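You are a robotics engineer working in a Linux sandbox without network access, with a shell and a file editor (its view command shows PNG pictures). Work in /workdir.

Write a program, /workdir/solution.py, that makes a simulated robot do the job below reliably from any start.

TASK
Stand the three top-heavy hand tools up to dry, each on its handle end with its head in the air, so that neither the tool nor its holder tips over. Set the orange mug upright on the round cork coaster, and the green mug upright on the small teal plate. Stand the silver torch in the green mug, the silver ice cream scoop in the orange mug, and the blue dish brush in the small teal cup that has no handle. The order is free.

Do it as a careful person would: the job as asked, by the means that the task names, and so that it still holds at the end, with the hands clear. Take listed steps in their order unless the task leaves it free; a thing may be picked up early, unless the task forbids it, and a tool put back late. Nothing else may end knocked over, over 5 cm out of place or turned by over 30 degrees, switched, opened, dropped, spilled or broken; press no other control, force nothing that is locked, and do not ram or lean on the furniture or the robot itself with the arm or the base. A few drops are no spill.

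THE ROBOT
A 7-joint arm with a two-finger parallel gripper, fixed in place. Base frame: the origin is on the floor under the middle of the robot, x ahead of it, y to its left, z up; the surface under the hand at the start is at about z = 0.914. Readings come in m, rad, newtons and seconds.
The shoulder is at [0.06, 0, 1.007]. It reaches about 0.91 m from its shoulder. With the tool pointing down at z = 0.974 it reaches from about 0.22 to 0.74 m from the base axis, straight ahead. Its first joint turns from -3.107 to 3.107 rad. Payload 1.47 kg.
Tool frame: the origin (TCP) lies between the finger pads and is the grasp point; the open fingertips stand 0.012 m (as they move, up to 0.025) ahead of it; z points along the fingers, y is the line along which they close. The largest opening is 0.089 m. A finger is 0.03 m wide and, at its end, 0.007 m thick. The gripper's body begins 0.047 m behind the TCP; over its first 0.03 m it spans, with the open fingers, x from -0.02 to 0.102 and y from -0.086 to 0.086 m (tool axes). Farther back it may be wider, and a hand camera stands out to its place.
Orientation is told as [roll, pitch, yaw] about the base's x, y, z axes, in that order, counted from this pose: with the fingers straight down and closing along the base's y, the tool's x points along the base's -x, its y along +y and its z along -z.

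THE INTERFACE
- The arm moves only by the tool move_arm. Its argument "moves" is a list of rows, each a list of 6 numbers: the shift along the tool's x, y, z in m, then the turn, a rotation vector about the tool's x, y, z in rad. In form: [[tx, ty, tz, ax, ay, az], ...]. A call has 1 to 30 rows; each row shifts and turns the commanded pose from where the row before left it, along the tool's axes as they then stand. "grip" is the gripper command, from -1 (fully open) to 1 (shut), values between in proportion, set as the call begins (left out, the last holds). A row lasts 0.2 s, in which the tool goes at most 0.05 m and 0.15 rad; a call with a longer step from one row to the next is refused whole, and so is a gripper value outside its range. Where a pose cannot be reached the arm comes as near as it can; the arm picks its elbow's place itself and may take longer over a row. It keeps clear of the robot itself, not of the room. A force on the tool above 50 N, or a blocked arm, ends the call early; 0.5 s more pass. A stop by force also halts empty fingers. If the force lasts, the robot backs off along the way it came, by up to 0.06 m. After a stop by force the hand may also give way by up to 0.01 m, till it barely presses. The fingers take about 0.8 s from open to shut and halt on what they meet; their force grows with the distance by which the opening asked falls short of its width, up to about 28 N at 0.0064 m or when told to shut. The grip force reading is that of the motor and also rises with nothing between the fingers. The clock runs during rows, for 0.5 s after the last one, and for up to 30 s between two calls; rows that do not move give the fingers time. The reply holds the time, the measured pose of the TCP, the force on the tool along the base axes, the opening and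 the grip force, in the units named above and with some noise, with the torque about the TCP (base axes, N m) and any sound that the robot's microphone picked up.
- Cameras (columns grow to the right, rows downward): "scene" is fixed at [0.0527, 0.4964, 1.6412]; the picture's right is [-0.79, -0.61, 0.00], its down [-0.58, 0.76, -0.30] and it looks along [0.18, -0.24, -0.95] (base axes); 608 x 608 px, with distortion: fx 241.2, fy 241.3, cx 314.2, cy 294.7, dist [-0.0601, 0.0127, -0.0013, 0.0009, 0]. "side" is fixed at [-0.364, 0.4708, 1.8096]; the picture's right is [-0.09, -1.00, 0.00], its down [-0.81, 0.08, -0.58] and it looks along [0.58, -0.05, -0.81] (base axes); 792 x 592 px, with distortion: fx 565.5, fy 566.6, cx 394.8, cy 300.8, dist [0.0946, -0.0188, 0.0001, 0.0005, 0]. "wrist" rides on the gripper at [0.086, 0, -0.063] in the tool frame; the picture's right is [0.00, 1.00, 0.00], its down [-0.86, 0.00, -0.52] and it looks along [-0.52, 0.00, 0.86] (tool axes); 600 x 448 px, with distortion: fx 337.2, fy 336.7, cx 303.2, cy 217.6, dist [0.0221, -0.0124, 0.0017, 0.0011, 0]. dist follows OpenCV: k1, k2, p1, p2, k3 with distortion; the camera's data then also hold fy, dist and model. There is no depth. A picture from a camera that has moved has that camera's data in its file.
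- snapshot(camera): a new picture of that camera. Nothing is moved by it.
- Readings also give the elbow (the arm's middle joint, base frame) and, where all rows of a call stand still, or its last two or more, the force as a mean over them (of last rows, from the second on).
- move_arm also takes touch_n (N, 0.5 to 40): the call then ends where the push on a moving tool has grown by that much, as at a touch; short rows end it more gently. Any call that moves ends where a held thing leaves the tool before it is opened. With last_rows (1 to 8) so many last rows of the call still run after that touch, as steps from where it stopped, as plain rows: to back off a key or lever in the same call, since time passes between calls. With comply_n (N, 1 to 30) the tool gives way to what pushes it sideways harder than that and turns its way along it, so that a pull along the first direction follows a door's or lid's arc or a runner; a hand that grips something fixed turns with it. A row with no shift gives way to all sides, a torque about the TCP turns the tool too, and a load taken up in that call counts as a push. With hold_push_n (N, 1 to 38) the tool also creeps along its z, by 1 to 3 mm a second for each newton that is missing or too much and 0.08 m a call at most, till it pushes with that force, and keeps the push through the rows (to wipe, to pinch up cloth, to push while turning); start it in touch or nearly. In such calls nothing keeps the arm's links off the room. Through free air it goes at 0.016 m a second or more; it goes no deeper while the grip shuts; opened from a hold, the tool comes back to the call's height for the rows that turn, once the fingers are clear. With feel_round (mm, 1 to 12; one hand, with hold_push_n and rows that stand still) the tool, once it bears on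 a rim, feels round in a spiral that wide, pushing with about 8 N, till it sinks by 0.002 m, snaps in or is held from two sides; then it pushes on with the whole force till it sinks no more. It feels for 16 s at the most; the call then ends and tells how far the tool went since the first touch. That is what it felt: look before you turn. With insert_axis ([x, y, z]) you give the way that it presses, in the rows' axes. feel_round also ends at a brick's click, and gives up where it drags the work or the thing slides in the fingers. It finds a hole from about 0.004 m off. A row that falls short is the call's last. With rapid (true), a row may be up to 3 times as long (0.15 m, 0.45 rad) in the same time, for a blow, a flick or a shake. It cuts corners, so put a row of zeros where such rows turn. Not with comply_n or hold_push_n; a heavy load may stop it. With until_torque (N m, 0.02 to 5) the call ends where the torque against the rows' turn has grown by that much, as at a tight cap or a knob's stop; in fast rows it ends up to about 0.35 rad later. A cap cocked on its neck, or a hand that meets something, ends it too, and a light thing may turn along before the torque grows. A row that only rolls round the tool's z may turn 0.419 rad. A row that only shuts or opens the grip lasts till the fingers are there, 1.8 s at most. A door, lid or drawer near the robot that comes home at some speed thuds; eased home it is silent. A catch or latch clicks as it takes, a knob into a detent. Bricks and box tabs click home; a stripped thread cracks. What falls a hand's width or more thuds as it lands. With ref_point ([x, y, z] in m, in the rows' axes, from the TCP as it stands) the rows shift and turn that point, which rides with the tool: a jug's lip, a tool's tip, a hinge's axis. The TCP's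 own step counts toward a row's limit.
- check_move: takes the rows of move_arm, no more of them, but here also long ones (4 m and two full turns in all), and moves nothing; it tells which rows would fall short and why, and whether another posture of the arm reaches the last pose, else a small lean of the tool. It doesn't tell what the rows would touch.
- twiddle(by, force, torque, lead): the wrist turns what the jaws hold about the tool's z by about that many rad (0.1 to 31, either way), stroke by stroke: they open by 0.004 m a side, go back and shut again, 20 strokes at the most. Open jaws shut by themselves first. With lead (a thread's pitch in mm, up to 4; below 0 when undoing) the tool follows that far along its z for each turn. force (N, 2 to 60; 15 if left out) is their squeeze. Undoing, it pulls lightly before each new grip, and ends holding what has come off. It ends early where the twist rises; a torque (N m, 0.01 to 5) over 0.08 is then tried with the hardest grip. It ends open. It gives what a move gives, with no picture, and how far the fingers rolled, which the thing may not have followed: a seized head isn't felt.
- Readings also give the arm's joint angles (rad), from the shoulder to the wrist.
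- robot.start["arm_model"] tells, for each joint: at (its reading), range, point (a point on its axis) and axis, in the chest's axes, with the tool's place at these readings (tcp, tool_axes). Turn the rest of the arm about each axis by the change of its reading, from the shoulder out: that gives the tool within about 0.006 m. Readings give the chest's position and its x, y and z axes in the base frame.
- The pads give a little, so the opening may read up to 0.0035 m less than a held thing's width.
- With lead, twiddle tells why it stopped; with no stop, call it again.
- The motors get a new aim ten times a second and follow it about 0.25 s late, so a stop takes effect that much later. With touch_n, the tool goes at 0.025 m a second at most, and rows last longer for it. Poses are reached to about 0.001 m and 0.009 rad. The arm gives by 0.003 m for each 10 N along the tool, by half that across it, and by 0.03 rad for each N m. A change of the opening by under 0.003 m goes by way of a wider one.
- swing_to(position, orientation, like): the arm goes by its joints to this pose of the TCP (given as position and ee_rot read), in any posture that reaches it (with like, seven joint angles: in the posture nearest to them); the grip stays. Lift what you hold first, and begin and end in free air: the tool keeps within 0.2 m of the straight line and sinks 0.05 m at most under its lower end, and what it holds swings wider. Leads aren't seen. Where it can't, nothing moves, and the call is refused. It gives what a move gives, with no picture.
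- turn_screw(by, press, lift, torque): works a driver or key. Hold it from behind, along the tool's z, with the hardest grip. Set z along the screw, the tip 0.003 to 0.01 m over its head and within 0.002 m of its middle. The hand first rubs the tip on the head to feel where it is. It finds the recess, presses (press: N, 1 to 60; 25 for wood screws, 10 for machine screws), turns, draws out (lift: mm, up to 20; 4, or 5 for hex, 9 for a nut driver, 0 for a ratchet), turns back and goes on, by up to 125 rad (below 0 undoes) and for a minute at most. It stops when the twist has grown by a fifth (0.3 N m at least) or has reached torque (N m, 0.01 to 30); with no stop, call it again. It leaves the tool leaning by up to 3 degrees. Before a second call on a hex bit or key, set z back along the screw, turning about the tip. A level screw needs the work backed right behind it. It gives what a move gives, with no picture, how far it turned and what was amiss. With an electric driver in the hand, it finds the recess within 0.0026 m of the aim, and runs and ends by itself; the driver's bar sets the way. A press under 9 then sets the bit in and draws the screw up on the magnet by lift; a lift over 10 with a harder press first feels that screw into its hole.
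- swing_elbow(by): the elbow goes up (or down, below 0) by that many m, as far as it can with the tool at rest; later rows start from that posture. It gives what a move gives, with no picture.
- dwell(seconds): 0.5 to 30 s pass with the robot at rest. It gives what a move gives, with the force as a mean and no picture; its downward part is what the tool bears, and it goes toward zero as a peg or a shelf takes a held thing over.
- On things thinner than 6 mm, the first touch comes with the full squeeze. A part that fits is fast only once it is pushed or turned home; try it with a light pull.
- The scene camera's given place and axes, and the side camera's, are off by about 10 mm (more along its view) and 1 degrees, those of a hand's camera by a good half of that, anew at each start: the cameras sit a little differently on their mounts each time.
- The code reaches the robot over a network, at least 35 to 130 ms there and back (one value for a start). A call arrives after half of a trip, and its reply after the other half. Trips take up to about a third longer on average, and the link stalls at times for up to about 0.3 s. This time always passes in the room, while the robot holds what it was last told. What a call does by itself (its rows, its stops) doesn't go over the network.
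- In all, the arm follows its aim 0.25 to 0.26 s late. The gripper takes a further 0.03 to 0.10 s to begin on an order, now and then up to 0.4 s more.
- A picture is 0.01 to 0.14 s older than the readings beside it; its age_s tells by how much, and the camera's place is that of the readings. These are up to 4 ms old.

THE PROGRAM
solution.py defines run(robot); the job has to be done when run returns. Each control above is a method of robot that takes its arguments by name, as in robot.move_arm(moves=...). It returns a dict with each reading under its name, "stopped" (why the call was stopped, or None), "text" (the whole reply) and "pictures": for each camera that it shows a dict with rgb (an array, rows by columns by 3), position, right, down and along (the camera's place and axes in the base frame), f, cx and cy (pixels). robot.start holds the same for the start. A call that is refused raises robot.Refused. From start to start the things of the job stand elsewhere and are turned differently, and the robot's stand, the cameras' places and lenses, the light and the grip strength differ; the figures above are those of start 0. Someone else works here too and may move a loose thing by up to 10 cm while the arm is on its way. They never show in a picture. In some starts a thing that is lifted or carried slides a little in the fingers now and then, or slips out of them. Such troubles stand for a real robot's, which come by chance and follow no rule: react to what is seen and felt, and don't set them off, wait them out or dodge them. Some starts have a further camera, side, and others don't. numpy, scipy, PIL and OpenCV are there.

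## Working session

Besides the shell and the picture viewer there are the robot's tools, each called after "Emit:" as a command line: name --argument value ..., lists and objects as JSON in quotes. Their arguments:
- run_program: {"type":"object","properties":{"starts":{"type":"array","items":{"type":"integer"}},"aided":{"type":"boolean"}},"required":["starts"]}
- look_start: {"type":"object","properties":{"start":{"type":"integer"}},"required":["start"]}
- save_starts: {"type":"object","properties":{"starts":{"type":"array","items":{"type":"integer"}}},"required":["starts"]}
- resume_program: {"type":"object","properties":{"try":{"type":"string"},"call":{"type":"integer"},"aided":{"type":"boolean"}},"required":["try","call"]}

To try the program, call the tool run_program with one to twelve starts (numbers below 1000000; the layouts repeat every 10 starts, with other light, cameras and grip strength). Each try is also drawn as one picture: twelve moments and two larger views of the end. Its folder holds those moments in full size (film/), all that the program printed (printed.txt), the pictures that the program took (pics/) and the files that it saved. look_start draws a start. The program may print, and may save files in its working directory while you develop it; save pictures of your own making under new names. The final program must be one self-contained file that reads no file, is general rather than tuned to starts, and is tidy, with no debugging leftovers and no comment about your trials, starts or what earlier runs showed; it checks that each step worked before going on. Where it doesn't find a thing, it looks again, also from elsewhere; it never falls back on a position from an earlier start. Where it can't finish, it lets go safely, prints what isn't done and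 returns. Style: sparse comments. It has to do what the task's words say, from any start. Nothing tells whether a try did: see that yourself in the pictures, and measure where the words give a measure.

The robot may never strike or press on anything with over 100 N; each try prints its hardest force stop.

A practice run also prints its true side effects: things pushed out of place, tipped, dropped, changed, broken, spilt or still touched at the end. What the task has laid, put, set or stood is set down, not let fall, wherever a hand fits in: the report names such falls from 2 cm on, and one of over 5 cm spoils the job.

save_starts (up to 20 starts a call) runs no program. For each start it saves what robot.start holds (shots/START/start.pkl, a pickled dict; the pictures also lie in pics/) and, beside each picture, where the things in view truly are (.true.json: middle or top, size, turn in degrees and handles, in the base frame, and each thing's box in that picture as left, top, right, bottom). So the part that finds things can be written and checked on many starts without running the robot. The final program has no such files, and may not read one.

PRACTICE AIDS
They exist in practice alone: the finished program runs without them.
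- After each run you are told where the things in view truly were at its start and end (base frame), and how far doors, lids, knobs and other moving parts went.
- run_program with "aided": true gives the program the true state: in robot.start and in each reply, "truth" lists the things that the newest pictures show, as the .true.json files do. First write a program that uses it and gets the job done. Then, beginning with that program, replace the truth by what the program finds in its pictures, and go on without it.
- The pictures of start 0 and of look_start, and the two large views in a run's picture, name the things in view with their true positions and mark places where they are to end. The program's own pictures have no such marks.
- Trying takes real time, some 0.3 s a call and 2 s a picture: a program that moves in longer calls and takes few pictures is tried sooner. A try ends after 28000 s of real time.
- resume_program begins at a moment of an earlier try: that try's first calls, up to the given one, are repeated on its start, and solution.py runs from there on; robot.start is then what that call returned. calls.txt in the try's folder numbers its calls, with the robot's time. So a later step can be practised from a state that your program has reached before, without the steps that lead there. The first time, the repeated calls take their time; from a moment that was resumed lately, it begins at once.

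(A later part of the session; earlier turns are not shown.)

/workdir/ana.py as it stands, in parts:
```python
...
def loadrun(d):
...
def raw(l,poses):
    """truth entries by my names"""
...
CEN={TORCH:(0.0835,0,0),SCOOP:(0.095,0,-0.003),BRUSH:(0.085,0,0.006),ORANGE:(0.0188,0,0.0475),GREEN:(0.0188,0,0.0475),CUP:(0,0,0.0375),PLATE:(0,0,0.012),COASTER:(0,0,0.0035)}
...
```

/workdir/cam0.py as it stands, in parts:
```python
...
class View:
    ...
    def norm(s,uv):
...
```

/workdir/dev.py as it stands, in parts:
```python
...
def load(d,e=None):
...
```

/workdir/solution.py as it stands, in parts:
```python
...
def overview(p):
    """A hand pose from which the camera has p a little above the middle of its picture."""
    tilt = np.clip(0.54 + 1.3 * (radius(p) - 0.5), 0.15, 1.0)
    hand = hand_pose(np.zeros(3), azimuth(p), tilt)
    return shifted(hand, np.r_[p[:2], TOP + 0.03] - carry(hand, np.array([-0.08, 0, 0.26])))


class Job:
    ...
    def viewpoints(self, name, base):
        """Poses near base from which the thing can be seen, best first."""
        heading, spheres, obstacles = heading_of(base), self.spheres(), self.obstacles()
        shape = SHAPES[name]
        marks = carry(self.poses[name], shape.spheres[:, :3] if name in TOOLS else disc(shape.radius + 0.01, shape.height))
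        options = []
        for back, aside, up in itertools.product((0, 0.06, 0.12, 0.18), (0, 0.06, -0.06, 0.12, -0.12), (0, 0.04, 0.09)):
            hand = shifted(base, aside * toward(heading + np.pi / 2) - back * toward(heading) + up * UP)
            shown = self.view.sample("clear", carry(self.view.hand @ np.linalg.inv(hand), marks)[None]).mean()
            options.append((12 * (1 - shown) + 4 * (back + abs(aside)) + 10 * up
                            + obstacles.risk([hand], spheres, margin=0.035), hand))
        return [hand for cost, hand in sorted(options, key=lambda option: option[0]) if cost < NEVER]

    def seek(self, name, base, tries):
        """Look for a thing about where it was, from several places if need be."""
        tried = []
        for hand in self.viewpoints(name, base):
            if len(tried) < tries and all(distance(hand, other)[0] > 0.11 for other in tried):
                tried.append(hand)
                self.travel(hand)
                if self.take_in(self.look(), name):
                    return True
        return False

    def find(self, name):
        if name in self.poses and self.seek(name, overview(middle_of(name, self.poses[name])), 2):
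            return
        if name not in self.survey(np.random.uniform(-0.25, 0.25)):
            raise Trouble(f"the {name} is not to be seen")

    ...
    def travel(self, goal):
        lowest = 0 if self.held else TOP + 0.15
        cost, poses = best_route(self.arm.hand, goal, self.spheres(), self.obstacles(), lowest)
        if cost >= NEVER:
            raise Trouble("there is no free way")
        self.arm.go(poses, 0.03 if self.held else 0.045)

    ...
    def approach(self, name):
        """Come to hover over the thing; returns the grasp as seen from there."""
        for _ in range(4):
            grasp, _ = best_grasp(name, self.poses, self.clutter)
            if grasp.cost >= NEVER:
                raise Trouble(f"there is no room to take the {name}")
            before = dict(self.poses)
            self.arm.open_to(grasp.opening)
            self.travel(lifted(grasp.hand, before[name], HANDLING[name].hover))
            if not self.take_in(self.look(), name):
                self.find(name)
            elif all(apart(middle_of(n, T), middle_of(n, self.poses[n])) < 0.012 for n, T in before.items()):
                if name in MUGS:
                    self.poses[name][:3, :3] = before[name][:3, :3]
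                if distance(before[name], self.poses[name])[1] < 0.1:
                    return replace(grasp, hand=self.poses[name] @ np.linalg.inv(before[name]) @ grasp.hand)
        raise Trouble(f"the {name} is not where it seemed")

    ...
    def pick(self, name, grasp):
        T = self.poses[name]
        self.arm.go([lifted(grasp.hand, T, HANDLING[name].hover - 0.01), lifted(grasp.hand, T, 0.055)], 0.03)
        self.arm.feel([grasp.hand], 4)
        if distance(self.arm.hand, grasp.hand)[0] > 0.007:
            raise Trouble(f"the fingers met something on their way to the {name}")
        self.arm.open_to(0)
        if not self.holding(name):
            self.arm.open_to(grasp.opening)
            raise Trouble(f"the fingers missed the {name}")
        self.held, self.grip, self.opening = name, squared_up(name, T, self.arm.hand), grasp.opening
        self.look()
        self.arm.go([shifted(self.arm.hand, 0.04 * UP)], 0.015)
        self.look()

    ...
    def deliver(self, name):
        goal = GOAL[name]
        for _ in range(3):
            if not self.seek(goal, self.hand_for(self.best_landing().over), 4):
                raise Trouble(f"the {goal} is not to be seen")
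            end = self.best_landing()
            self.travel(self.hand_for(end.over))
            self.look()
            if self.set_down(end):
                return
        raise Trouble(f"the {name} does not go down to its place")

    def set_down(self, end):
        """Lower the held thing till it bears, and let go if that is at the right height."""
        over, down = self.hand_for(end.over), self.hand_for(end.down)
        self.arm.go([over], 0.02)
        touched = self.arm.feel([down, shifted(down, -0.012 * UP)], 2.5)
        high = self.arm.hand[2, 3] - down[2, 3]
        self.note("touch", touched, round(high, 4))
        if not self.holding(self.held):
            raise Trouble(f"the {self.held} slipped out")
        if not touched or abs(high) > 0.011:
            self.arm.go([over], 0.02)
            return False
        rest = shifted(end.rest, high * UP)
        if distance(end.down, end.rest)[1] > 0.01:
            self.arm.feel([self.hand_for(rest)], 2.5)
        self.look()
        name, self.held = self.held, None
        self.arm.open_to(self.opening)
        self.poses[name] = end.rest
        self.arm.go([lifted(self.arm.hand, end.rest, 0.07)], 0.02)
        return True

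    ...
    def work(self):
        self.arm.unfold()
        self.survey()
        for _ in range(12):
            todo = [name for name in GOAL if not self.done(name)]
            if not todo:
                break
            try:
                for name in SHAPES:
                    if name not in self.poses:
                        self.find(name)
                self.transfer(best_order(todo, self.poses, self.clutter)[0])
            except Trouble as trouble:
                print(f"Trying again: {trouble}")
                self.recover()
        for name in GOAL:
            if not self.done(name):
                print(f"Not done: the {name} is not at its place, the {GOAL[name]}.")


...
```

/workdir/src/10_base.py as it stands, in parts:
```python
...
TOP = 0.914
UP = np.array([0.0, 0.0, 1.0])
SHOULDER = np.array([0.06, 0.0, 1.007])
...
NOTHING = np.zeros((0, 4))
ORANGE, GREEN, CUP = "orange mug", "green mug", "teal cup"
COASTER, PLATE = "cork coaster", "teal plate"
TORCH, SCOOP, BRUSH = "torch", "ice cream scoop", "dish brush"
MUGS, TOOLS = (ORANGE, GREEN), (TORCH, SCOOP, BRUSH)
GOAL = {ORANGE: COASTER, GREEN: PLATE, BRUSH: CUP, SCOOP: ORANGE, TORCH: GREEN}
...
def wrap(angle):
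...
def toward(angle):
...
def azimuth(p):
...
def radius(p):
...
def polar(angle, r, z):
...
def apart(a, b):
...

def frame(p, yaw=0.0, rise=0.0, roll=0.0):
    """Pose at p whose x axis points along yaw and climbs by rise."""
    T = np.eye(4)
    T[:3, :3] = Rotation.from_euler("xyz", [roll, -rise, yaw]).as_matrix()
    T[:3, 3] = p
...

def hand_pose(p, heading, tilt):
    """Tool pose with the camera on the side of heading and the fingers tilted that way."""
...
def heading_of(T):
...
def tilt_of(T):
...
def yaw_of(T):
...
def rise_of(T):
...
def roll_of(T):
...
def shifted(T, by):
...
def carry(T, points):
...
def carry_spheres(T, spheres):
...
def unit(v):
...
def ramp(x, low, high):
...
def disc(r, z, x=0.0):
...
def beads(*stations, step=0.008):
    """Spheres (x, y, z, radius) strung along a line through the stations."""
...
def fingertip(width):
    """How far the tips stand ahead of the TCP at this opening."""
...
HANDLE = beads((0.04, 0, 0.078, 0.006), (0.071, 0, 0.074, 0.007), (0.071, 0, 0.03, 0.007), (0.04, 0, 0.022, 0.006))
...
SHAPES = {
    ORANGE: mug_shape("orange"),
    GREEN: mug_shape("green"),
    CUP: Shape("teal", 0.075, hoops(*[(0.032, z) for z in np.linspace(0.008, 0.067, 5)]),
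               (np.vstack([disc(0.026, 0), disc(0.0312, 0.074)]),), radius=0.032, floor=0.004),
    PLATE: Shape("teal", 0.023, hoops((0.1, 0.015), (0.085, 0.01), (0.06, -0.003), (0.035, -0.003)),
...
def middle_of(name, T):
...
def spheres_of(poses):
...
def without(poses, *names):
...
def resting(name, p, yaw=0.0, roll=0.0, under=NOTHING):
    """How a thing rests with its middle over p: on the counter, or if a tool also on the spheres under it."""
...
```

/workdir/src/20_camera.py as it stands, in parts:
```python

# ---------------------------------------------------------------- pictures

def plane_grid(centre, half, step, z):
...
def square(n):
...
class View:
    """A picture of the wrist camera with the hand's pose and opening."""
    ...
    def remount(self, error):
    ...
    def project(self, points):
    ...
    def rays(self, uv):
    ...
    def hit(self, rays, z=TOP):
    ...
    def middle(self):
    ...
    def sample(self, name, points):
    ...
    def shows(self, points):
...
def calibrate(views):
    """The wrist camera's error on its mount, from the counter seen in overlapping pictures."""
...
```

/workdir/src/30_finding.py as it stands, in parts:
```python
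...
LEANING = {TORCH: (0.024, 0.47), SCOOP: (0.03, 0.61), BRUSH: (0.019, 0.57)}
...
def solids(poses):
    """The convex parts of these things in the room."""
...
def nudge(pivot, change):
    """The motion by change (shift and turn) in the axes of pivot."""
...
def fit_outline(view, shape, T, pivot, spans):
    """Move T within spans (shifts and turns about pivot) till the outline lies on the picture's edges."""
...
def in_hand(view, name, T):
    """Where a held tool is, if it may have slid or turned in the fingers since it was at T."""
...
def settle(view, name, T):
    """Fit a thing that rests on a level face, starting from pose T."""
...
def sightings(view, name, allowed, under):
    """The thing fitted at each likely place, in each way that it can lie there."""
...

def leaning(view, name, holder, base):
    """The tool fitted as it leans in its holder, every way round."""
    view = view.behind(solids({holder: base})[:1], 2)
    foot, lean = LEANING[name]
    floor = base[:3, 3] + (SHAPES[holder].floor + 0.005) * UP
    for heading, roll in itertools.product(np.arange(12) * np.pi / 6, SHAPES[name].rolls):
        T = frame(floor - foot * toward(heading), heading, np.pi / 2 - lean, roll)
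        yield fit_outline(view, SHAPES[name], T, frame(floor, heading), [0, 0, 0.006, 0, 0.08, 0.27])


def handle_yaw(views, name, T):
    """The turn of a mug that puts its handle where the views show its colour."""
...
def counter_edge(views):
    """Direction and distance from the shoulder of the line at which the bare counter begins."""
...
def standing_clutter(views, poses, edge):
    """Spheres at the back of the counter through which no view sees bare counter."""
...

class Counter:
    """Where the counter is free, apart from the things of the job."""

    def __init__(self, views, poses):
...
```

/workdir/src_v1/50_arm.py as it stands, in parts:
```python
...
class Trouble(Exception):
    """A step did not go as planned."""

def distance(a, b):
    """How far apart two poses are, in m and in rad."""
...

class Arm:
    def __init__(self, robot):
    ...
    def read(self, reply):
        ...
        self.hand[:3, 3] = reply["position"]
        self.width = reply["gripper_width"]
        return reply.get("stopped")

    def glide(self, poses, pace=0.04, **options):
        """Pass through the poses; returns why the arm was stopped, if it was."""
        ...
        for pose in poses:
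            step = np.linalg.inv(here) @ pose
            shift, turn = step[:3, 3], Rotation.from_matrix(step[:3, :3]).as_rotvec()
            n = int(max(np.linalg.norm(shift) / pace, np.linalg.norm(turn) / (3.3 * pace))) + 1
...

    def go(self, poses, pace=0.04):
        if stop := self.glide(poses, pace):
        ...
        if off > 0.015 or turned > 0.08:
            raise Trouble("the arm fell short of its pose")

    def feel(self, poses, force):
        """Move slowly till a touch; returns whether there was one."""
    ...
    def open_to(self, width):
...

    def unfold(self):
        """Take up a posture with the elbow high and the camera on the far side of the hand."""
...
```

View /workdir/v/a.png

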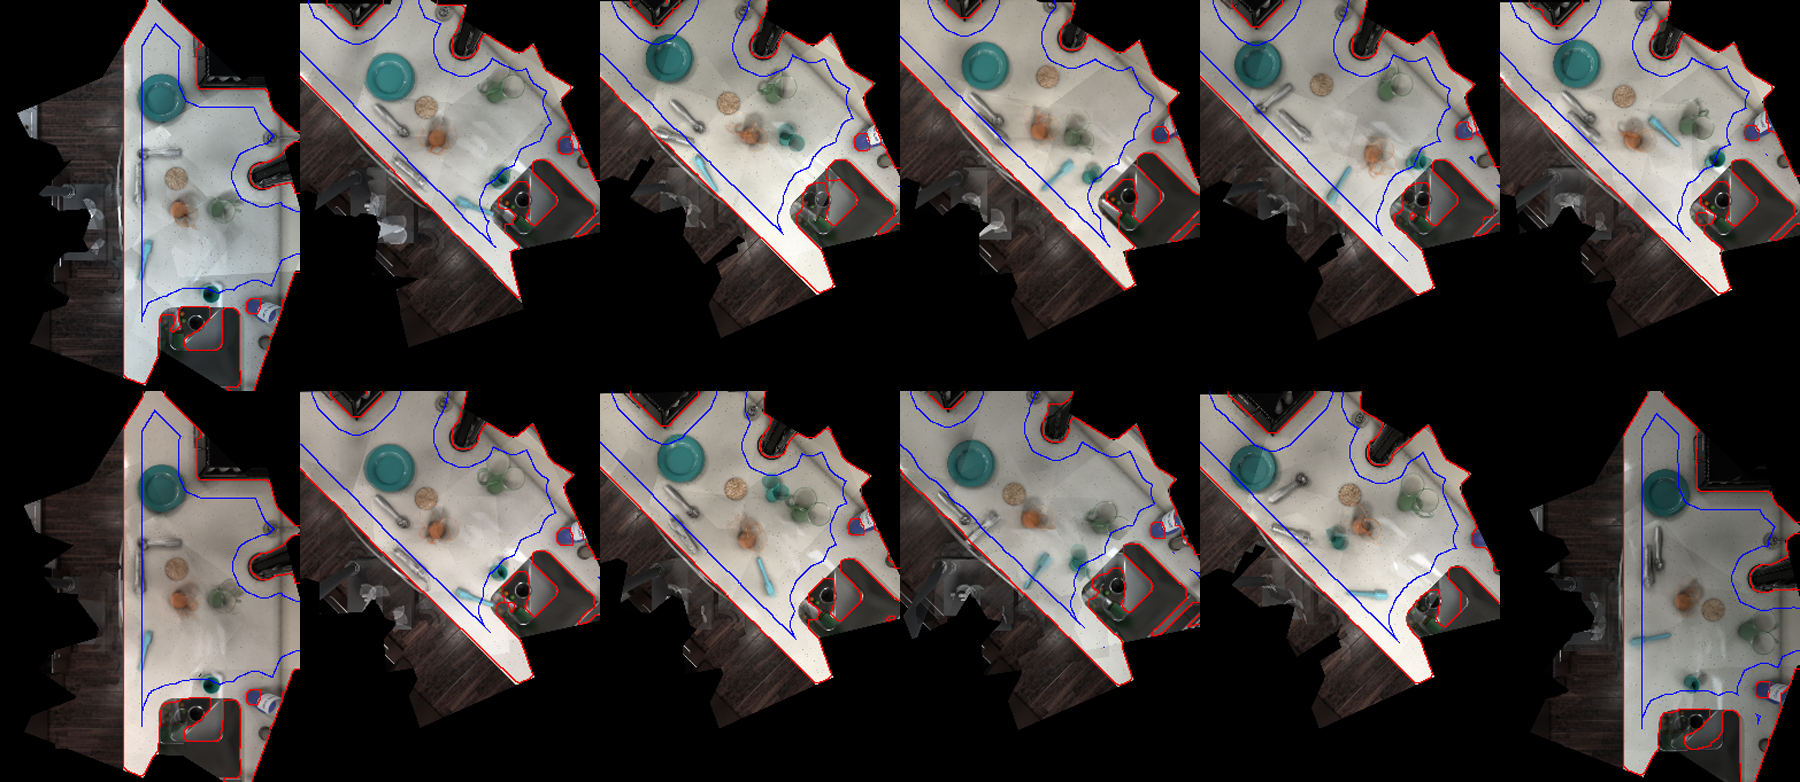

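```bash
cd /workdir; python - <<'E'
p='src/30_finding.py'; s=open(p).read()
i=s.index('\n\nclass Counter:')
s=s[:i]+'''

def free_ground(views, poses, edge):
    """A map in cells of 5 mm of the distance to the counter's edge, the sink or clutter."""
    grid = plane_grid(SHOULDER, 1.0, 0.005, TOP)
    votes = sum(view.behind(solids(poses), 10).shows(grid) * (2 * view.sample("bare", grid) - 1) for view in views)
    taken = cKDTree(spheres_of(poses)[:, :2]).query(grid[..., :2], distance_upper_bound=0.05)[0] < 0.05
    free = ((votes > 0) | taken & (votes > -0.5)) & ((grid - SHOULDER) @ toward(edge[0]) > edge[1])
    free = cv2.morphologyEx(cv2.medianBlur(free.astype(np.uint8), 7), cv2.MORPH_CLOSE, square(5))
    _, labels, sizes, _ = cv2.connectedComponentsWithStats(cv2.morphologyEx(free, cv2.MORPH_OPEN, square(9)))
    main = labels == sizes[1:, cv2.CC_STAT_AREA].argmax() + 1
    return 0.005 * cv2.distanceTransform(main.astype(np.uint8), cv2.DIST_L2, 3)


LIKELY, SURE = 0.5, 0.75
ON_MAT = {ORANGE: 0.011, GREEN: 0.018}


def stands(name, T):
    return name in TOOLS and rise_of(T) > 0.8


class Scene:
    """What is known of the counter and the things on it."""

    def __init__(self):
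        self.poses, self.lost = {}, set(SHAPES)
        self.clutter, self.ground = NOTHING, np.ones((401, 401), np.float32)

    def room(self, points):
        """How far the points are from the counter's edge, the sink or clutter."""
        cells = np.clip(np.rint((points[..., :2] - SHOULDER[:2] + 1) / 0.005), 0, 400).astype(int)
        return self.ground[cells[..., 1], cells[..., 0]]

    def done(self, name):
        if name in self.lost or GOAL[name] in self.lost:
            return False
        off = apart(self.poses[name][:3, 3], self.poses[GOAL[name]][:3, 3])
        return off < ON_MAT[name] if name in MUGS else stands(name, self.poses[name]) and off < 0.045

    def floor_for(self, mug, p):
        for mat in (COASTER, PLATE):
            if mat in self.poses and apart(p, self.poses[mat][:3, 3]) < 0.45 * SHAPES[mat].radius + 0.01:
                return TOP + SHAPES[mat].floor
        return TOP

    def candidates(self, view, name, wanted):
        """Sightings of a thing: first where it was, and if that is in doubt all over the view."""
        others = without(self.poses, name, *self.lost)
        cover = {n: T for n, T in others.items() if stands(n, T) or name not in VESSELS and n not in (COASTER, PLATE)}
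        view = view.behind(solids(cover), 3)
        old = self.poses.get(name)
        if old is not None and not stands(name, old):
            yield (again := settle(view, name, old))
            if again.merit > SURE:
                return
        under = spheres_of({n: T for n, T in others.items() if n not in VESSELS and not stands(n, T)})
        yield from sightings(view, name, lambda points: self.room(points) > 0, under)
        if wanted and name in TOOLS and GOAL[name] in others:
            yield from leaning(view, name, others[GOAL[name]])

    def spot(self, views, name, least, wanted=False):
        """Place a thing by its best sighting in the views; returns whether that is good enough."""
        found = [(s, view) for view in views for s in self.candidates(view, name, wanted) if s.merit > least]
        if not found:
            return False
        best, view = max(found, key=lambda f: f[0].merit - 0.2 * apart(f[1].p, middle_of(name, f[0].pose)))
        T = best.pose
        if name in MUGS:
            rim = view.rays(view.project(carry(T, SHAPES[name].height * UP)))
            p = view.hit(rim, self.floor_for(name, T[:3, 3]) + SHAPES[name].height)[0] - SHAPES[name].height * UP
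            T = frame(p, handle_yaw(views, name, frame(p)))
        self.poses[name] = T
        self.lost.discard(name)
        return True

    def take_in(self, view, wanted, held=None):
        """Update the things that the view shows; returns whether the wanted one is among them."""
        for name, T in without(self.poses, wanted, held).items():
            if not stands(name, T) and apart(middle_of(name, T), view.middle()) < 0.35:
                self.spot([view], name, SURE)
        return self.spot([view], wanted, LIKELY, True)
'''
s=s.replace("def floor_for(self, mug, p):","def floor_for(self, p):").replace("self.floor_for(name, T[:3, 3])","self.floor_for(T[:3, 3])")
s=s.replace('''def leaning(view, name, holder, base):
    """The tool fitted as it leans in its holder, every way round."""
    view = view.behind(solids({holder: base})[:1], 2)
    foot, lean = LEANING[name]
    floor = base[:3, 3] + (SHAPES[holder].floor + 0.005) * UP
    for heading, roll in itertools.product(np.arange(12) * np.pi / 6, SHAPES[name].rolls):
        T = frame(floor - foot * toward(heading), heading, np.pi / 2 - lean, roll)
        yield fit_outline(view, SHAPES[name], T, frame(floor, heading), [0, 0, 0.006, 0, 0.08, 0.27])
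''','''def leaning(view, name, holder):
    """The tool fitted as it leans in its holder, every way round; half of it is hidden there."""
    if apart(holder[:3, 3], view.middle()) > 0.25:
        return
    foot, lean = LEANING[name]
    floor = holder[:3, 3] + (SHAPES[GOAL[name]].floor + 0.005) * UP
    for heading, roll in itertools.product(np.arange(12) * np.pi / 6, SHAPES[name].rolls):
        T = frame(floor - foot * toward(heading), heading, np.pi / 2 - lean, roll)
        sighting = fit_outline(view, SHAPES[name], T, frame(floor, heading), [0, 0, 0.006, 0, 0.08, 0.27])
        yield replace(sighting, seen=2 * sighting.seen)
''')
open(p,'w').write(s)
p='src/10_base.py'; s=open(p).read()
s=s.replace("MUGS, TOOLS = (ORANGE, GREEN), (TORCH, SCOOP, BRUSH)","MUGS, VESSELS, TOOLS = (ORANGE, GREEN), (ORANGE, GREEN, CUP), (TORCH, SCOOP, BRUSH)")
open(p,'w').write(s)
E
cat > src/40_plan.py <<'E'


# ---------------------------------------------------------------- planning

NEVER, DETOUR = 1000.0, 40.0
TURNS = (0, 0.3, -0.3, 0.6, -0.6, 0.9, -0.9, 1.2, -1.2)
STATIONS = {TORCH: (0.143,), SCOOP: (0.122, 0.112), BRUSH: (0.137, 0.1)}
LEAN = 0.4


@functools.lru_cache(None)
def hand_spheres(width):
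    half, tip = width / 2, fingertip(width)
    finger = np.vstack([beads((x, half + 0.0035, tip - 0.004, 0.004), (x, half + 0.0035, tip - 0.018, 0.004),
                              (x, half + 0.007, tip - 0.024, 0.007), (x, half + 0.007, tip - 0.04, 0.007), step=0.012)
                        for x in (-0.011, 0, 0.011)]
                       + [beads((0, half + 0.012, tip - 0.052, 0.017), (0, half + 0.024, tip - 0.075, 0.02),
                                (0, 0.018, -0.105, 0.039), step=0.03)])
    camera = beads((0.086, 0, -0.066, 0.023), (0.075, 0, -0.095, 0.014), (0.04, 0, -0.135, 0.014), step=0.03)
    flange = beads((0, 0, -0.14, 0.046), (0, 0, -0.26, 0.05), step=0.04)
    return np.vstack([finger, finger * [1, -1, 1, 1], camera, flange])


def forearm(poses):
    """Wrist points for these poses, and the centres of spheres that cover wrist and forearm."""
    z = poses[:, :3, 2]
    behind = poses[:, :3, 3] - 0.247 * z
    offset = unit(np.cross(z, np.cross(UP, behind - SHOULDER)))
    wrist = behind - 0.076 * offset
    reach = np.clip(np.linalg.norm(wrist - SHOULDER, axis=1, keepdims=True), 0.1, 0.648)
    out = unit(wrist - SHOULDER)
    along = (reach ** 2 + 0.298 ** 2 - 0.351 ** 2) / (2 * reach)
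    elbow = SHOULDER + along * out + np.sqrt(np.maximum(0.298 ** 2 - along ** 2, 0)) * unit(UP - out * out[:, 2:])
    aside = 0.04 * np.cross(z, offset)
    return wrist, np.stack([wrist + aside, wrist - aside] + [wrist + k * (elbow - wrist) for k in (0.2, 0.4, 0.6)], 1)


def cylindrical(T):
    """Azimuth, radius and height of the hand, its turn away from the azimuth, and its tilt."""
    p = T[:3, 3]
    return np.array([azimuth(p), radius(p), p[2], wrap(heading_of(T) - azimuth(p)), tilt_of(T)])


def strain(poses):
    """Cost of coming near the limits of the arm."""
    wrist = forearm(poses)[0] - SHOULDER
    reach, out = np.linalg.norm(wrist, axis=1), np.hypot(wrist[:, 0], wrist[:, 1])
    turn, tilt = np.abs([cylindrical(T)[3:] for T in poses]).max(0)
    if reach.max() > 0.642 or reach.min() < 0.2 or out.min() < 0.07 or turn > 3.03 or tilt > 1.6:
        return NEVER
    return 3 * (ramp(reach.max(), 0.61, 0.642) + ramp(reach.min(), 0.28, 0.2) + ramp(out.min(), 0.14, 0.07))


def placed(poses, spheres):
    return spheres[:, :3] @ poses[:, :3, :3].transpose(0, 2, 1) + poses[:, None, :3, 3]


def with_forearm(poses, spheres):
    return np.concatenate([placed(poses, spheres), forearm(poses)[1]], 1), np.r_[spheres[:, 3], np.full(5, 0.052)]


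class Obstacles:
    """Everything on the counter as spheres; the clutter's extent is only a guess, so it costs but never forbids."""

    def __init__(self, scene, *leaving_out, extra=NOTHING):
        filler = np.zeros((4, 4))
        firm = np.vstack([spheres_of(without(scene.poses, *leaving_out)), extra, filler])
        soft = np.vstack([scene.clutter, filler])
        self.firm, self.soft = ((cKDTree(s[:, :3]), np.r_[s[:, 3], 0]) for s in (firm, soft))
        self.footprints, self.room = cKDTree(firm[:, :2]), scene.room

    @staticmethod
    def gaps(kind, centres, radii):
        tree, sizes = kind
        distance, index = tree.query(centres, 3, distance_upper_bound=0.12)
        return np.minimum((distance - sizes[index]).min(-1), 0.2) - radii

    def risk(self, poses, spheres, arm=True):
        """Cost of bringing spheres near to things when their frame, the hand's if arm, goes through poses."""
        poses = np.array(poses)
        centres, radii = with_forearm(poses, spheres) if arm else (placed(poses, spheres), spheres[:, 3])
        gaps = self.gaps(self.firm, centres, radii)
        if arm:
            gaps = np.minimum(gaps, np.where(radii > 0.025, centres[..., 2] - radii - TOP, 1))
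        cost = 6 * ramp(gaps, np.clip(1.5 * radii, 0.012, 0.04), 0).max() ** 2 + NEVER * (gaps.min() < 0.001)
        return cost + 3 * ramp(self.gaps(self.soft, centres, radii).min(), 0.04, -0.02) + (strain(poses) if arm else 0)

    def lifts(self, poses, spheres, margins):
        """By how much each pose of the hand must rise to keep its margin."""
        centres, radii = with_forearm(poses, spheres)
        lifts = np.maximum(TOP + 0.02 - (centres[..., 2] - radii).min(1), 0)
        tight = np.arange(len(poses))
        for _ in range(14):
            gaps = self.gaps(self.firm, centres[tight] + lifts[tight, None, None] * UP, radii).min(1)
            tight = tight[gaps < margins[tight]]
            lifts[tight] += 0.018
        return lifts

    def harm(self, poses, cargo):
        """How bad a fall would be from each pose: from high up, on other things or off the counter."""
        if not len(cargo):
            return np.zeros(len(poses))
        centres = placed(np.array(poses), cargo)
        height = np.maximum((centres[..., 2] - cargo[:, 3]).min(1) - TOP, 0)
        aside = self.footprints.query(centres[:, ::3, :2])[0].min(1)
        return (15 * height + 2 * ramp(aside, 0.04 + 0.3 * height, 0.01)
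                + 12 * ramp(self.room(centres.mean(1)), 0.09 + 0.5 * height, 0) ** 2)


def between(a, b, count):
    return [shifted(a, k * (b - a)[:3, 3]) for k in np.linspace(0, 1, count)]


@dataclass
class Grasp:
    hand: np.ndarray
    width: float           # between the pads when held
    opening: float
    hover: float           # height over the grasp from which the thing is seen last
    cost: float


def mug_grasps(T):
    """Mugs are pinched by the rim at one side."""
    for side, turn, (tilt, cost) in itertools.product((1, -1), TURNS, ((0.7, 0), (0.4, 1), (0.95, 1))):
        heading = azimuth(T[:3, 3]) + turn
        p = T[:3, 3] + 0.087 * UP + side * 0.036 * toward(heading + np.pi / 2) - 0.003 * toward(heading)
        yield Grasp(hand_pose(p, heading, tilt), 0.012, 0.036, 0.07, cost + 2 * abs(turn))


def tool_grasps(name, T):
    """Tools are taken by the head or just under it; other holds only serve to move them to a free place."""
    own = SHAPES[name].spheres
    stations = [(x, 1.5 * i) for i, x in enumerate(STATIONS[name])] + [(x, DETOUR - 50 * x) for x in (0.08, 0.05, 0.02)]
    ways = ((0, -0.15, 0), (0, 0.05, 1), (0.13, -0.15, 2), (-0.13, -0.15, 2), (0, 0.25, 3),
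            (0, 0.6, DETOUR), (np.pi, -0.1, DETOUR), (np.pi, 0.25, DETOUR), (np.pi, 0.6, DETOUR))
    for (x, price), (turn, tilt, cost), spare, depth in itertools.product(stations, ways, (0.022, 0.016, 0.01),
                                                                          (0.008, 0.016)):
        section = own[np.abs(own[:, 0] - x) < 0.011]
        p, width = carry(T, np.r_[x, section[:, 1:3].mean(0)]), 2 * section[:, 3].max()
        p[2] = max(p[2] + depth, TOP + 0.03) + 0.007 * abs(tilt)
        cost = min(cost + price, DETOUR + 0.1 * (cost + price)) + 100 * (0.022 - spare) + 400 * (depth - 0.008)
        yield Grasp(hand_pose(p, yaw_of(T) + turn, tilt), width, width + spare, 0.11, cost)


def squared_up(name, T, hand):
    """The thing's pose in the hand once the pads have centred it."""
    if name in MUGS:
        grip = np.linalg.inv(hand) @ T
        grip[1, 3] = np.sign(grip[1, 3]) * 0.034
        return grip
    turn = wrap(2 * (heading_of(hand) - yaw_of(T))) / 2
    grip = np.linalg.inv(hand) @ nudge(frame(hand[:3, 3]), np.r_[0, 0, 0, 0, 0, turn]) @ T
    centres = carry(grip, SHAPES[name].spheres[:, :3])
    grip[1, 3] -= centres[np.linalg.norm(centres, axis=1).argmin(), 1]
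    return grip


@dataclass
class Landing:
    """Poses of the thing: over its place, touching down and at rest."""
    over: np.ndarray
    down: np.ndarray
    rest: np.ndarray
    cost: float


def posed(grip, axis, p, heading, elevation):
    """The held thing with its origin at p and its axis raised to elevation, the hand facing along heading."""
    x, _, z = grip[:3, :3] @ axis
    T = hand_pose(np.zeros(3), heading, elevation - np.arctan2(-z, x)) @ grip
    T[:3, 3] = p
    return T


def landing(name, grip, base, turn):
    holder = SHAPES[GOAL[name]]
    p = base[:3, 3] + holder.floor * UP
    heading = azimuth(p) + turn
    if name in MUGS:
        down = posed(grip, UP, p, heading, np.pi / 2)
        return Landing(shifted(down, 0.035 * UP), down, down, 2 * abs(turn))
    own = SHAPES[name].spheres
    shaft = unit(own[np.abs(own[:, 0] - 0.085).argmin(), :3])
    foot = p - 0.36 * holder.radius * toward(heading) + 0.003 * UP
    down, rest = (posed(grip, shaft, foot, heading, np.pi / 2 - lean) for lean in (LEAN - 0.14, LEAN))
    return Landing(shifted(down, (holder.height + 0.02) * down[:3, :3] @ shaft), down, rest, 4 * abs(turn))


def way_out(name, hand, T):
    """Where the open hand goes to leave a thing at T: off a leaning tool's side, else straight up."""
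    return shifted(hand, 0.07 * (frame(T[:3, 3], yaw_of(T), rise_of(T))[:3, 2] if stands(name, T) else UP))


def cheapest_landing(options, name, grip, opening, everything, others):
    best = None
    for option in sorted(options, key=lambda option: option.cost):
        if best and option.cost >= best.cost:
            break
        over, down, rest = (T @ np.linalg.inv(grip) for T in (option.over, option.down, option.rest))
        hands = [over, down] + between(rest, way_out(name, rest, option.rest), 3)
        option.cost += (everything.risk(hands, hand_spheres(opening))
                        + others.risk([option.over, option.down, option.rest], SHAPES[name].spheres, False))
        if not best or option.cost < best.cost:
            best = option
    return best


def best_landing(name, grip, opening, scene):
    options = [landing(name, grip, scene.poses[GOAL[name]], turn) for turn in TURNS]
    return cheapest_landing(options, name, grip, opening, Obstacles(scene, name), Obstacles(scene, name, GOAL[name]))


def best_parking(name, grip, opening, scene, near):
    """A free place on the counter near by, with a tool's head pointing away from the robot."""
    obstacles = Obstacles(scene, name)
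    spots = plane_grid(near, 0.36, 0.03, TOP).reshape(-1, 3)
    free = np.minimum(scene.room(spots), obstacles.footprints.query(spots[:, :2])[0])
    costs = 20 * ramp(free, 0.15, 0.02) ** 2 + 10 * (np.linalg.norm((spots - near)[:, :2], axis=1) + ramp(radius(spots.T), 0.55, 0.9))
    options = []
    for k, turn in itertools.product(costs.argsort()[:20], (0, 0.8, -0.8, 1.6, -1.6, 2.4, -2.4)):
        p, heading = spots[k], azimuth(spots[k]) + turn
        if name in TOOLS:
            T = posed(grip, toward(0), p, heading, 0 if grip[0, 0] > 0 else np.pi)
            T = resting(name, p, yaw_of(T), roll_of(T))
            cost = abs(wrap(yaw_of(T) - azimuth(p)))
        else:
            T, cost = posed(grip, UP, p, heading, np.pi / 2), 3 * abs(turn)
        options.append(Landing(shifted(T, 0.035 * UP), T, T, costs[k] + cost))
    return cheapest_landing(options, name, grip, opening, obstacles, obstacles)


def best_grasp(name, scene, shunned=()):
    """The grasp that is safest to take and to set down from, with the landing that goes with it."""
    T = scene.poses[name]
    obstacles = Obstacles(scene, name, extra=carry_spheres(T, HANDLE) if name in MUGS else NOTHING)
    best = None
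    for option in sorted(mug_grasps(T) if name in MUGS else tool_grasps(name, T), key=lambda option: option.cost):
        if best and option.cost >= best[0].cost:
            break
        direct = option.cost < DETOUR - 5
        way = between(option.hand, shifted(option.hand, option.hover * UP), 6)
        option.cost += obstacles.risk(way, hand_spheres(option.opening))
        option.cost += 4 * sum(np.less(distance(option.hand, hand), (0.008, 0.08)).all() for hand in shunned)
        end = None
        if direct and option.cost < (best[0].cost if best else NEVER):
            end = best_landing(name, squared_up(name, T, option.hand), option.opening, scene)
            option.cost += min(end.cost, DETOUR)
        if not best or option.cost < best[0].cost:
            best = option, end
    return best


def best_order(todo, scene):
    """The order of the steps in which they hinder each other least, mugs first where it is all the same."""
    rests = {}

    @functools.lru_cache(None)
    def finish(left):
        options, then = [], copy.copy(scene)
        for name in left:
            if GOAL[name] not in left:
                then.poses = {**scene.poses, **{n: rests[n] for n in todo if n not in left}}
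                grasp, end = best_grasp(name, then)
                rests[name] = (end or landing(name, np.eye(4), then.poses[GOAL[name]], 0)).rest
                cost, order = finish(tuple(n for n in left if n != name))
                early = name in TOOLS and any(n in MUGS for n in left)
                options.append((cost + grasp.cost + early, [name] + order))
        return min(options, default=(0, []))

    return finish(tuple(todo))[1]


def track(a, b, bends):
    """Cylindrical poses from a to b, bent aside by two amounts; the hand turns while it is least tilted."""
    d, r = b - a, (a[1] + b[1]) / 2
    along = np.array([d[0] * r, d[1]])
    length = max(np.linalg.norm(along) + 1.5 * np.abs(bends).max(), abs(d[2]), *np.abs([d[0] + d[3], d[4]]) / 2)
    s = np.linspace(0, 1, int(length / 0.028) + 3)
    early, late = ramp(s, 0, 0.65), ramp(s, 0.35, 1)
    turn, tilt = (early, late) if d[4] > 0.5 else (late, early) if d[4] < -0.5 else (s, s)
    points = a + d * np.c_[s, s, s, turn, tilt]
    points[:, :2] += np.outer(np.interp(s, np.linspace(0, 1, 4), [0, *bends, 0]), unit(along[::-1] * [1, -1]) / [r, 1])
    return points


def best_route(start, goal, spheres, cargo, obstacles):
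    """A way round the shoulder that keeps clear of everything; what is carried stays low over free counter."""
    a, b = cylindrical(start), cylindrical(goal)
    best = 2 * NEVER, None
    for bends in sorted(itertools.product((0, 0.05, -0.05, 0.1, -0.1, 0.17, -0.17), repeat=2), key=np.linalg.norm):
        points = track(a, b, bends)
        points[:, 2] = min(a[2], b[2]) if len(cargo) else np.maximum(points[:, 2], TOP + 0.13)
        ground = np.r_[0, np.cumsum(np.linalg.norm(np.diff(points * [a[1], 1, 0, 0.1, 0.1], axis=0), axis=1))]
        if 6 * ground[-1] >= best[0]:
            continue
        poses = np.array([hand_pose(polar(*c[:3]), c[0] + c[3], c[4]) for c in points])
        margins = np.minimum(0.01 + 0.3 * np.minimum(ground, ground[-1] - ground), 0.028 if len(cargo) else 0.045)
        heights = points[:, 2] + obstacles.lifts(poses, spheres, margins)
        heights[[0, -1]] = np.maximum(heights[[0, -1]], (a[2], b[2]))
        poses[:, 2, 3] = (heights - 1.2 * np.abs(ground - ground[:, None])).max(1)
        way = np.array([start, *poses, goal])
        steps = np.maximum(np.linalg.norm(np.diff(way[:, :3, 3], axis=0), axis=1), np.diff(ground, prepend=0, append=0))
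        cost = 6 * steps @ (1 + obstacles.harm(way[1:], cargo)) + obstacles.risk(way[2:], spheres)
        if cost < best[0]:
            best = cost, list(way[1:])
    return best
E
python - <<'E'
p='/workdir/src/50_arm.py'; s=open(p).read()
i=s.index('def distance(a, b):'); j=s.index('class Arm:')
dist=s[i:j]; s=s[:i]+s[j:]
s=s.replace('''        self.width = reply["gripper_width"]
''','''        self.width, self.swivel = reply["gripper_width"], abs(reply["joint angles"][2])
''')
s=s.replace('''            step = np.linalg.inv(here) @ pose
''','''            if pose is not poses[-1] and np.allclose(pose, here, atol=0.002):
                continue
            step = np.linalg.inv(here) @ pose
''')
i=s.index('    def unfold(self):')
s=s[:i]+'''    def raise_elbow(self):
        if 0.45 < self.swivel < 1.4:
            self.read(self.robot.swing_elbow(by=0.15))

    def unfold(self, angle):
        """Take up a posture with the elbow high and the camera on the far side of the hand."""
        self.read(self.robot.swing_to(position=polar(angle, 0.34, 1.23).tolist(),
                                      orientation=[0, 0.6, float(wrap(angle - np.pi))],
                                      like=[float(angle), -0.5, 0, 2, 0, 1.2, 0]))
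'''
open(p,'w').write(s)
p='/workdir/src/10_base.py'; s=open(p).read()
s=s.replace('def frame(p, yaw',dist+'def frame(p, yaw')
open(p,'w').write(s)
E
cat > src/60_job.py <<'E'


# ---------------------------------------------------------------- the job

ATTEMPTS = 7


def overview(p):
    """A hand pose from which the camera has p a little above the middle of its picture."""
    tilt = np.clip(0.54 + 1.3 * (radius(p) - 0.5), 0.15, 1.0)
    hand = hand_pose(np.zeros(3), azimuth(p), tilt)
    return shifted(hand, np.r_[p[:2], (TOP + p[2]) / 2 + 0.03] - carry(hand, np.array([-0.08, 0, 0.26])))


class Job:
    def __init__(self, robot):
        self.robot, self.arm, self.scene = robot, Arm(robot), Scene()
        self.mount, self.facing, self.view = np.zeros(6), None, None
        self.held = self.grip = self.grasp = None
        self.attempts, self.shunned = dict.fromkeys(SHAPES, 0), []

    # ---- seeing

    def look(self):
        """Take a picture, and see in it how a held tool now sits in the fingers."""
        hand = self.arm.hand
        self.view = View(self.robot.snapshot(camera="wrist")["pictures"]["wrist"], hand, self.arm.width)
        self.view.remount(self.mount)
        if self.held in TOOLS and self.grasp.cost < DETOUR:
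            sighting = in_hand(self.view, self.held, hand @ self.grip)
            if sighting.match > 0.45:
                self.grip = np.linalg.inv(hand) @ sighting.pose
        if self.held:
            self.view = self.view.behind(solids({self.held: hand @ self.grip}), 12)
        return self.view

    def visit(self, *stops):
        views = []
        for angle, r, turn, tilt in stops:
            self.travel(hand_pose(polar(angle, r, 1.23), angle + turn, tilt))
            views.append(self.look())
        return views

    def tour(self, skew=0.0, done=()):
        """Pictures of the whole counter, but for the directions in done."""
        near = [a for a in self.facing + skew + np.array([-0.85, -0.3, 0.3, 0.85]) if all(abs(a - b) > 0.2 for b in done)]
        return self.visit(*[(a, 0.36, 0.3 * (-1) ** i, 0.45) for i, a in enumerate(near)],
                          *[(self.facing + skew + a, 0.53, 0, 0.8) for a in (0.8, 0.25, -0.35)])

    def survey(self):
        """Learn how the camera sits on its mount, where the counter is and what stands on it."""
        start = np.clip(azimuth(self.arm.hand[:3, 3]), -1.0, 1.0)
        self.arm.unfold(start)
        self.arm.open_to(0)
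        views = self.visit((start - 0.3, 0.36, 0.5, 0.45), (start + 0.3, 0.36, -0.5, 0.45))
        self.mount = calibrate(views)
        self.facing = counter_edge(views)[0]
        views += self.tour(done=(start - 0.3, start + 0.3))
        self.mount = calibrate(views)
        for name in VESSELS + (COASTER, PLATE) + TOOLS:
            self.scene.spot(views, name, LIKELY)
        edge = counter_edge(views)
        self.facing = edge[0]
        self.scene.clutter = standing_clutter(views, self.scene.poses, edge)
        self.scene.ground = free_ground(views, self.scene.poses, edge)

    def shown(self, name, hand):
        """The share of a thing that a picture like the last would show from this pose of the hand."""
        shape = SHAPES[name]
        marks = shape.spheres[:, :3] if name in TOOLS else disc(shape.radius + 0.01, shape.height)
        return self.view.shows(carry(self.view.hand @ np.linalg.inv(hand) @ self.scene.poses[name], marks)[None]).mean()

    def viewpoints(self, name, base):
        """Poses near base from which the thing can be seen, best first."""
        angle, r, z, turn, tilt = cylindrical(base)
        obstacles, options = Obstacles(self.scene, self.held), []
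        for back, aside, up in itertools.product((0, 0.06, 0.12, 0.18), (0, 0.06, -0.06, 0.12, -0.12), (0, 0.04, 0.09)):
            hand = hand_pose(polar(angle + aside / r, r - back, z + up), angle + aside / r + turn, tilt)
            options.append((12 * (1 - self.shown(name, hand)) + 4 * (back + abs(aside)) + 10 * up
                            + obstacles.risk([hand], self.spheres()) + obstacles.harm([hand], self.cargo())[0], hand))
        return [hand for cost, hand in sorted(options, key=lambda option: option[0]) if cost < NEVER]

    def seek(self, name, base):
        """Look for a thing about where it was, from several places if need be."""
        tried = []
        for hand in self.viewpoints(name, base):
            if len(tried) < 4 and all(distance(hand, other)[0] > 0.11 for other in tried):
                tried.append(hand)
                self.travel(hand)
                if self.scene.take_in(self.look(), name, self.held):
                    return True
        return False

    def find(self, name):
        """Find a thing with the hand empty: where it was, else anywhere on the counter."""
        if name in self.scene.poses and self.seek(name, overview(middle_of(name, self.scene.poses[name]))):
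            return
        self.scene.lost.add(name)
        self.arm.open_to(0)
        if not self.scene.spot(self.tour(0.25 * np.sin(2 * self.attempts[name] + 1)), name, LIKELY):
            raise Trouble(f"the {name} is not to be seen")

    # ---- moving

    def cargo(self):
        return carry_spheres(self.grip, SHAPES[self.held].spheres) if self.held else NOTHING

    def spheres(self):
        return np.vstack([hand_spheres(round(self.arm.width, 3)), self.cargo()])

    def holding(self):
        return 0.3 * self.grasp.width < self.arm.width < self.grasp.width + 0.009

    def check_hold(self):
        if self.held and not self.holding():
            raise Trouble(f"the {self.held} slipped out")

    def move(self, poses, pace):
        stop = self.arm.glide(poses, pace)
        self.check_hold()
        off, turned = distance(self.arm.hand, poses[-1])
        if stop or off > 0.015 or turned > 0.08:
            raise Trouble(stop or "the arm fell short of its pose")

    def travel(self, goal):
        self.arm.raise_elbow()
        cost, poses = best_route(self.arm.hand, goal, self.spheres(), self.cargo(), Obstacles(self.scene, self.held))
        if cost >= NEVER:
            raise Trouble("there is no free way")
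        self.move(poses, 0.03 if self.held else 0.045)

    # ---- handling

    def approach(self, name):
        """Come to hover over the thing; returns the grasp as seen from there."""
        poses = self.scene.poses
        for _ in range(4):
            grasp, _ = best_grasp(name, self.scene, self.shunned)
            if grasp.cost >= NEVER:
                raise Trouble(f"there is no room to take the {name}")
            before = dict(poses)
            self.arm.open_to(grasp.opening)
            self.travel(shifted(grasp.hand, grasp.hover * UP))
            if not self.scene.take_in(self.look(), name):
                if self.shown(name, self.arm.hand) < 0.6:
                    return grasp
                self.find(name)
            elif all(apart(middle_of(n, T), middle_of(n, poses[n])) < 0.012 for n, T in before.items()):
                if name in MUGS:
                    poses[name][:3, :3] = before[name][:3, :3]
                if distance(before[name], poses[name])[1] < 0.1:
                    return replace(grasp, hand=poses[name] @ np.linalg.inv(before[name]) @ grasp.hand)
        raise Trouble(f"the {name} is not where it seemed")

    def pick(self, name):
        self.grasp = grasp = self.approach(name)
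        self.shunned.append(grasp.hand)
        self.move([shifted(grasp.hand, z * UP) for z in (grasp.hover - 0.01, 0.055)], 0.03)
        self.arm.feel([grasp.hand], 4)
        if distance(self.arm.hand, grasp.hand)[0] > 0.007:
            raise Trouble(f"the fingers met something on their way to the {name}")
        self.arm.open_to(0)
        if not self.holding():
            self.arm.open_to(grasp.opening)
            raise Trouble(f"the fingers missed the {name}")
        self.shunned.pop()
        self.held, self.grip = name, squared_up(name, self.scene.poses[name], self.arm.hand)
        self.move([shifted(self.arm.hand, 0.035 * UP)], 0.015)
        self.look()

    def hand_for(self, T):
        return T @ np.linalg.inv(self.grip)

    def landing(self):
        if self.held in TOOLS and GOAL[self.held] in MUGS and not self.scene.done(GOAL[self.held]):
            raise Trouble(f"the {GOAL[self.held]} is off its place")
        end = best_landing(self.held, self.grip, self.grasp.opening, self.scene)
        if end.cost >= NEVER or self.grasp.cost > DETOUR - 5:
            raise Trouble(f"the {self.held} needs another hold")
        return end

    def deliver(self, name):
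        for _ in range(3):
            if not self.seek(GOAL[name], self.hand_for(self.landing().over)):
                self.scene.lost.add(GOAL[name])
                raise Trouble(f"the {GOAL[name]} is not to be seen")
            self.travel(self.hand_for(self.landing().over))
            if name in TOOLS:
                self.look()
            if self.set_down(self.landing(), 0.018):
                return
        raise Trouble(f"the {name} does not go down to its place")

    def park(self):
        near = middle_of(self.held, self.arm.hand @ self.grip)
        end = best_parking(self.held, self.grip, self.grasp.opening, self.scene, near)
        self.travel(self.hand_for(end.over))
        if not self.set_down(end, 0.04):
            raise Trouble(f"the {self.held} does not reach the counter")

    def set_down(self, end, highest):
        """Lower the held thing till it bears, and let go if that is at the right height."""
        over, down = self.hand_for(end.over), self.hand_for(end.down)
        self.move([over], 0.02)
        touched = self.arm.feel([down, shifted(down, -0.012 * UP)], 2.5)
        high = self.arm.hand[2, 3] - down[2, 3]
        self.check_hold()
        if not touched or not -0.011 < high < highest:
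            self.move([over], 0.02)
            return False
        if distance(end.down, end.rest)[1] > 0.01:
            self.arm.feel([self.hand_for(shifted(end.rest, high * UP))], 2.5)
        self.let_go(end.rest)
        return True

    def let_go(self, T):
        name, self.held = self.held, None
        self.scene.poses[name] = T
        self.scene.lost.add(name)
        self.arm.open_to(self.grasp.opening)
        self.move([way_out(name, self.arm.hand, T)], 0.02)
        self.look()

    def recover(self):
        """End with the hand empty and clear of the counter."""
        for last in (False, False, True):
            try:
                if self.held and not self.holding():
                    T = self.arm.hand @ self.grip
                    self.scene.poses[self.held] = resting(self.held, middle_of(self.held, T), yaw_of(T))
                    self.scene.lost.add(self.held)
                    self.held = None
                elif self.held and not last:
                    self.park()
                elif self.held:
                    self.arm.feel([shifted(self.arm.hand, (TOP - self.arm.hand[2, 3]) * UP)], 3)
                    self.let_go(self.arm.hand @ self.grip)
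                if self.arm.hand[2, 3] < TOP + 0.15:
                    self.move([shifted(self.arm.hand, (TOP + 0.16 - self.arm.hand[2, 3]) * UP)], 0.02)
                self.look()
                return
            except (Trouble, self.robot.Refused) as trouble:
                print(f"While making the hand free: {trouble}")

    # ---- the whole

    def transfer(self, name):
        if self.arm.swivel > 1.0:
            self.travel(hand_pose(polar(self.facing, 0.34, 1.23), self.facing, 0.6))
            self.arm.unfold(self.facing)
        self.find(name)
        if not self.scene.done(name):
            self.pick(name)
            self.deliver(name)
            self.find(name)

    def next_step(self, checked):
        """What to do next and with which thing; None once all is in place and seen so, or past helping."""
        scene, hopeful = self.scene, [name for name in SHAPES if self.attempts[name] < ATTEMPTS]
        for name in hopeful:
            if name in scene.lost:
                return self.find, name
        todo = [name for name in GOAL if name in hopeful and not scene.done(name) and GOAL[name] not in scene.lost]
        todo = [name for name in todo if GOAL[name] not in MUGS or GOAL[name] in todo or scene.done(GOAL[name])]
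        if todo:
            return self.transfer, best_order(todo, scene)[0]
        return next(((self.find, name) for name in VESSELS + TOOLS if name in hopeful and name not in checked), None)

    def work(self):
        self.survey()
        checked = set()
        while step := self.next_step(checked):
            act, name = step
            checked = checked | {name} if act == self.find else set()
            self.attempts[name] += act == self.transfer
            try:
                act(name)
            except (Trouble, self.robot.Refused) as trouble:
                print(f"Trying again: {trouble}")
                self.attempts[name] += 3 * (act == self.find)
                self.recover()
        for name in GOAL:
            if not self.scene.done(name):
                print(f"Not done: the {name} is not at its place, the {GOAL[name]}.")


def run(robot):
    Job(robot).work()
E
python - <<'E'
p='/workdir/src/50_arm.py'; s=open(p).read()
i=s.index('    def go(self'); j=s.index('    def feel(')
s=s[:i]+s[j:]
open(p,'w').write(s)
E
cat > t11.py <<'E'
# offline: run Scene.candidates on recorded pictures for tools, compare with truth
from ana import *
import collections
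R=collections.defaultdict(list)
for d in sorted(glob.glob('runs/00[567]*'))[int(sys.argv[1])::2]:
    L=loadrun(d); views=[l['v'] for l in L[:10] if l['tag']=='survey']; P0=L[len(views)]['poses']
    ground=free_ground(views,P0,counter_edge(views))
    for i,l in enumerate(L):
        if l['held'] or not('find>seek' in l['tag'] or l['tag'].endswith('approach') or l['tag']=='recover'): continue
        if d.endswith('t7') and i>66 or d.endswith('12') and i>46 or i%2 and not l['standing'] and 'find' not in l['tag']: continue
        sc=Scene(); sc.ground=ground; sc.poses=dict(L[min(i+1,len(L)-1)]['poses']); sc.lost=set()
        tr=raw(l,sc.poses)
        for n in TOOLS:
            old=sc.poses.pop(n)
            c=list(sc.candidates(l['v'],n,True)); sc.poses[n]=old
            for kind in (0,1):
                cc=[s for s in c if stands(n,s.pose)==kind]
                ok=lambda s: n in tr and np.linalg.norm(carry(s.pose,np.array(CEN[n]))-tr[n]['centre'])<0.015 and (kind or n==TORCH or abs(wrap(yaw_of(s.pose)-np.radians(tr[n]['yaw'])))<0.3)
                good=max([s for s in cc if ok(s)],key=lambda s:s.merit,default=None); bad=max([s for s in cc if not ok(s)],key=lambda s:s.merit,default=None)
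                present=n in tr and (tr[n]['centre'][2]>0.97)==kind
                vis=l['v'].shows(np.array([[tr[n]['centre']]]))[0,0] if present else 0
                f=lambda s:(round(s.merit,2),round(s.seen,2),np.round(s.edges,2).tolist(),round(roll_of(s.pose),1)) if s else None
                R[n,kind].append((d[-2:]+'/'+str(i),present,vis,f(good),f(bad),tr[n]['tilt'] if present else None,apart(tr[n]['centre'],l['v'].middle()) if present else 9))
pickle.dump(dict(R),open(f'R{sys.argv[1]}.pkl','wb'))
E
export OMP_NUM_THREADS=1; (python t11.py 0 & python t11.py 1; wait) 2>&1 | tail; cat > t12.py <<'E'
import pickle,numpy as np
A,B=[pickle.load(open(f'R{i}.pkl','rb')) for i in (0,1)]
for k in A:
    r=A[k]+B[k]; pos=[x for x in r if x[1] and x[2]>.5 and x[6]<0.13]
    g=np.array([x[3][0] if x[3] else 0 for x in pos]); b=np.array([x[4][0] if x[4] else 0 for x in r])
    print(k,len(pos),'true pct',np.percentile(g,[0,10,25,50]).round(2),'false',len(b),np.percentile(b,[90,97,100]).round(2))
    for x in sorted(pos,key=lambda x:x[3][0] if x[3] else 0)[:4]: print('    low',x[0],x[3],x[5])
    for x in sorted([x for x in r if x[4] and (not x[3] or x[4][0]>x[3][0])],key=lambda x:-x[4][0])[:4]: print('    bad',x[0],x[4],x[1],x[3] and x[3][0])
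E
python t12.py
```

```text
Traceback (most recent call last):
  File "/workdir/t11.py", line 15, in <module>
    c=list(sc.candidates(l['v'],n,True)); sc.poses[n]=old
  File "S", line 835, in candidates
  File "S", line 727, in leaning
  File "S", line 571, in fit_outline
ValueError: zero-size array to reduction operation maximum which has no identityTraceback (most recent call last):
  File "/workdir/t12.py", line 2, in <module>
    A,B=[pickle.load(open(f'R{i}.pkl','rb')) for i in (0,1)]
                     ~~~~^^^^^^^^^^^^^^^^^^
FileNotFoundError: [Errno 2] No such file or directory: 'R0.pkl'
```

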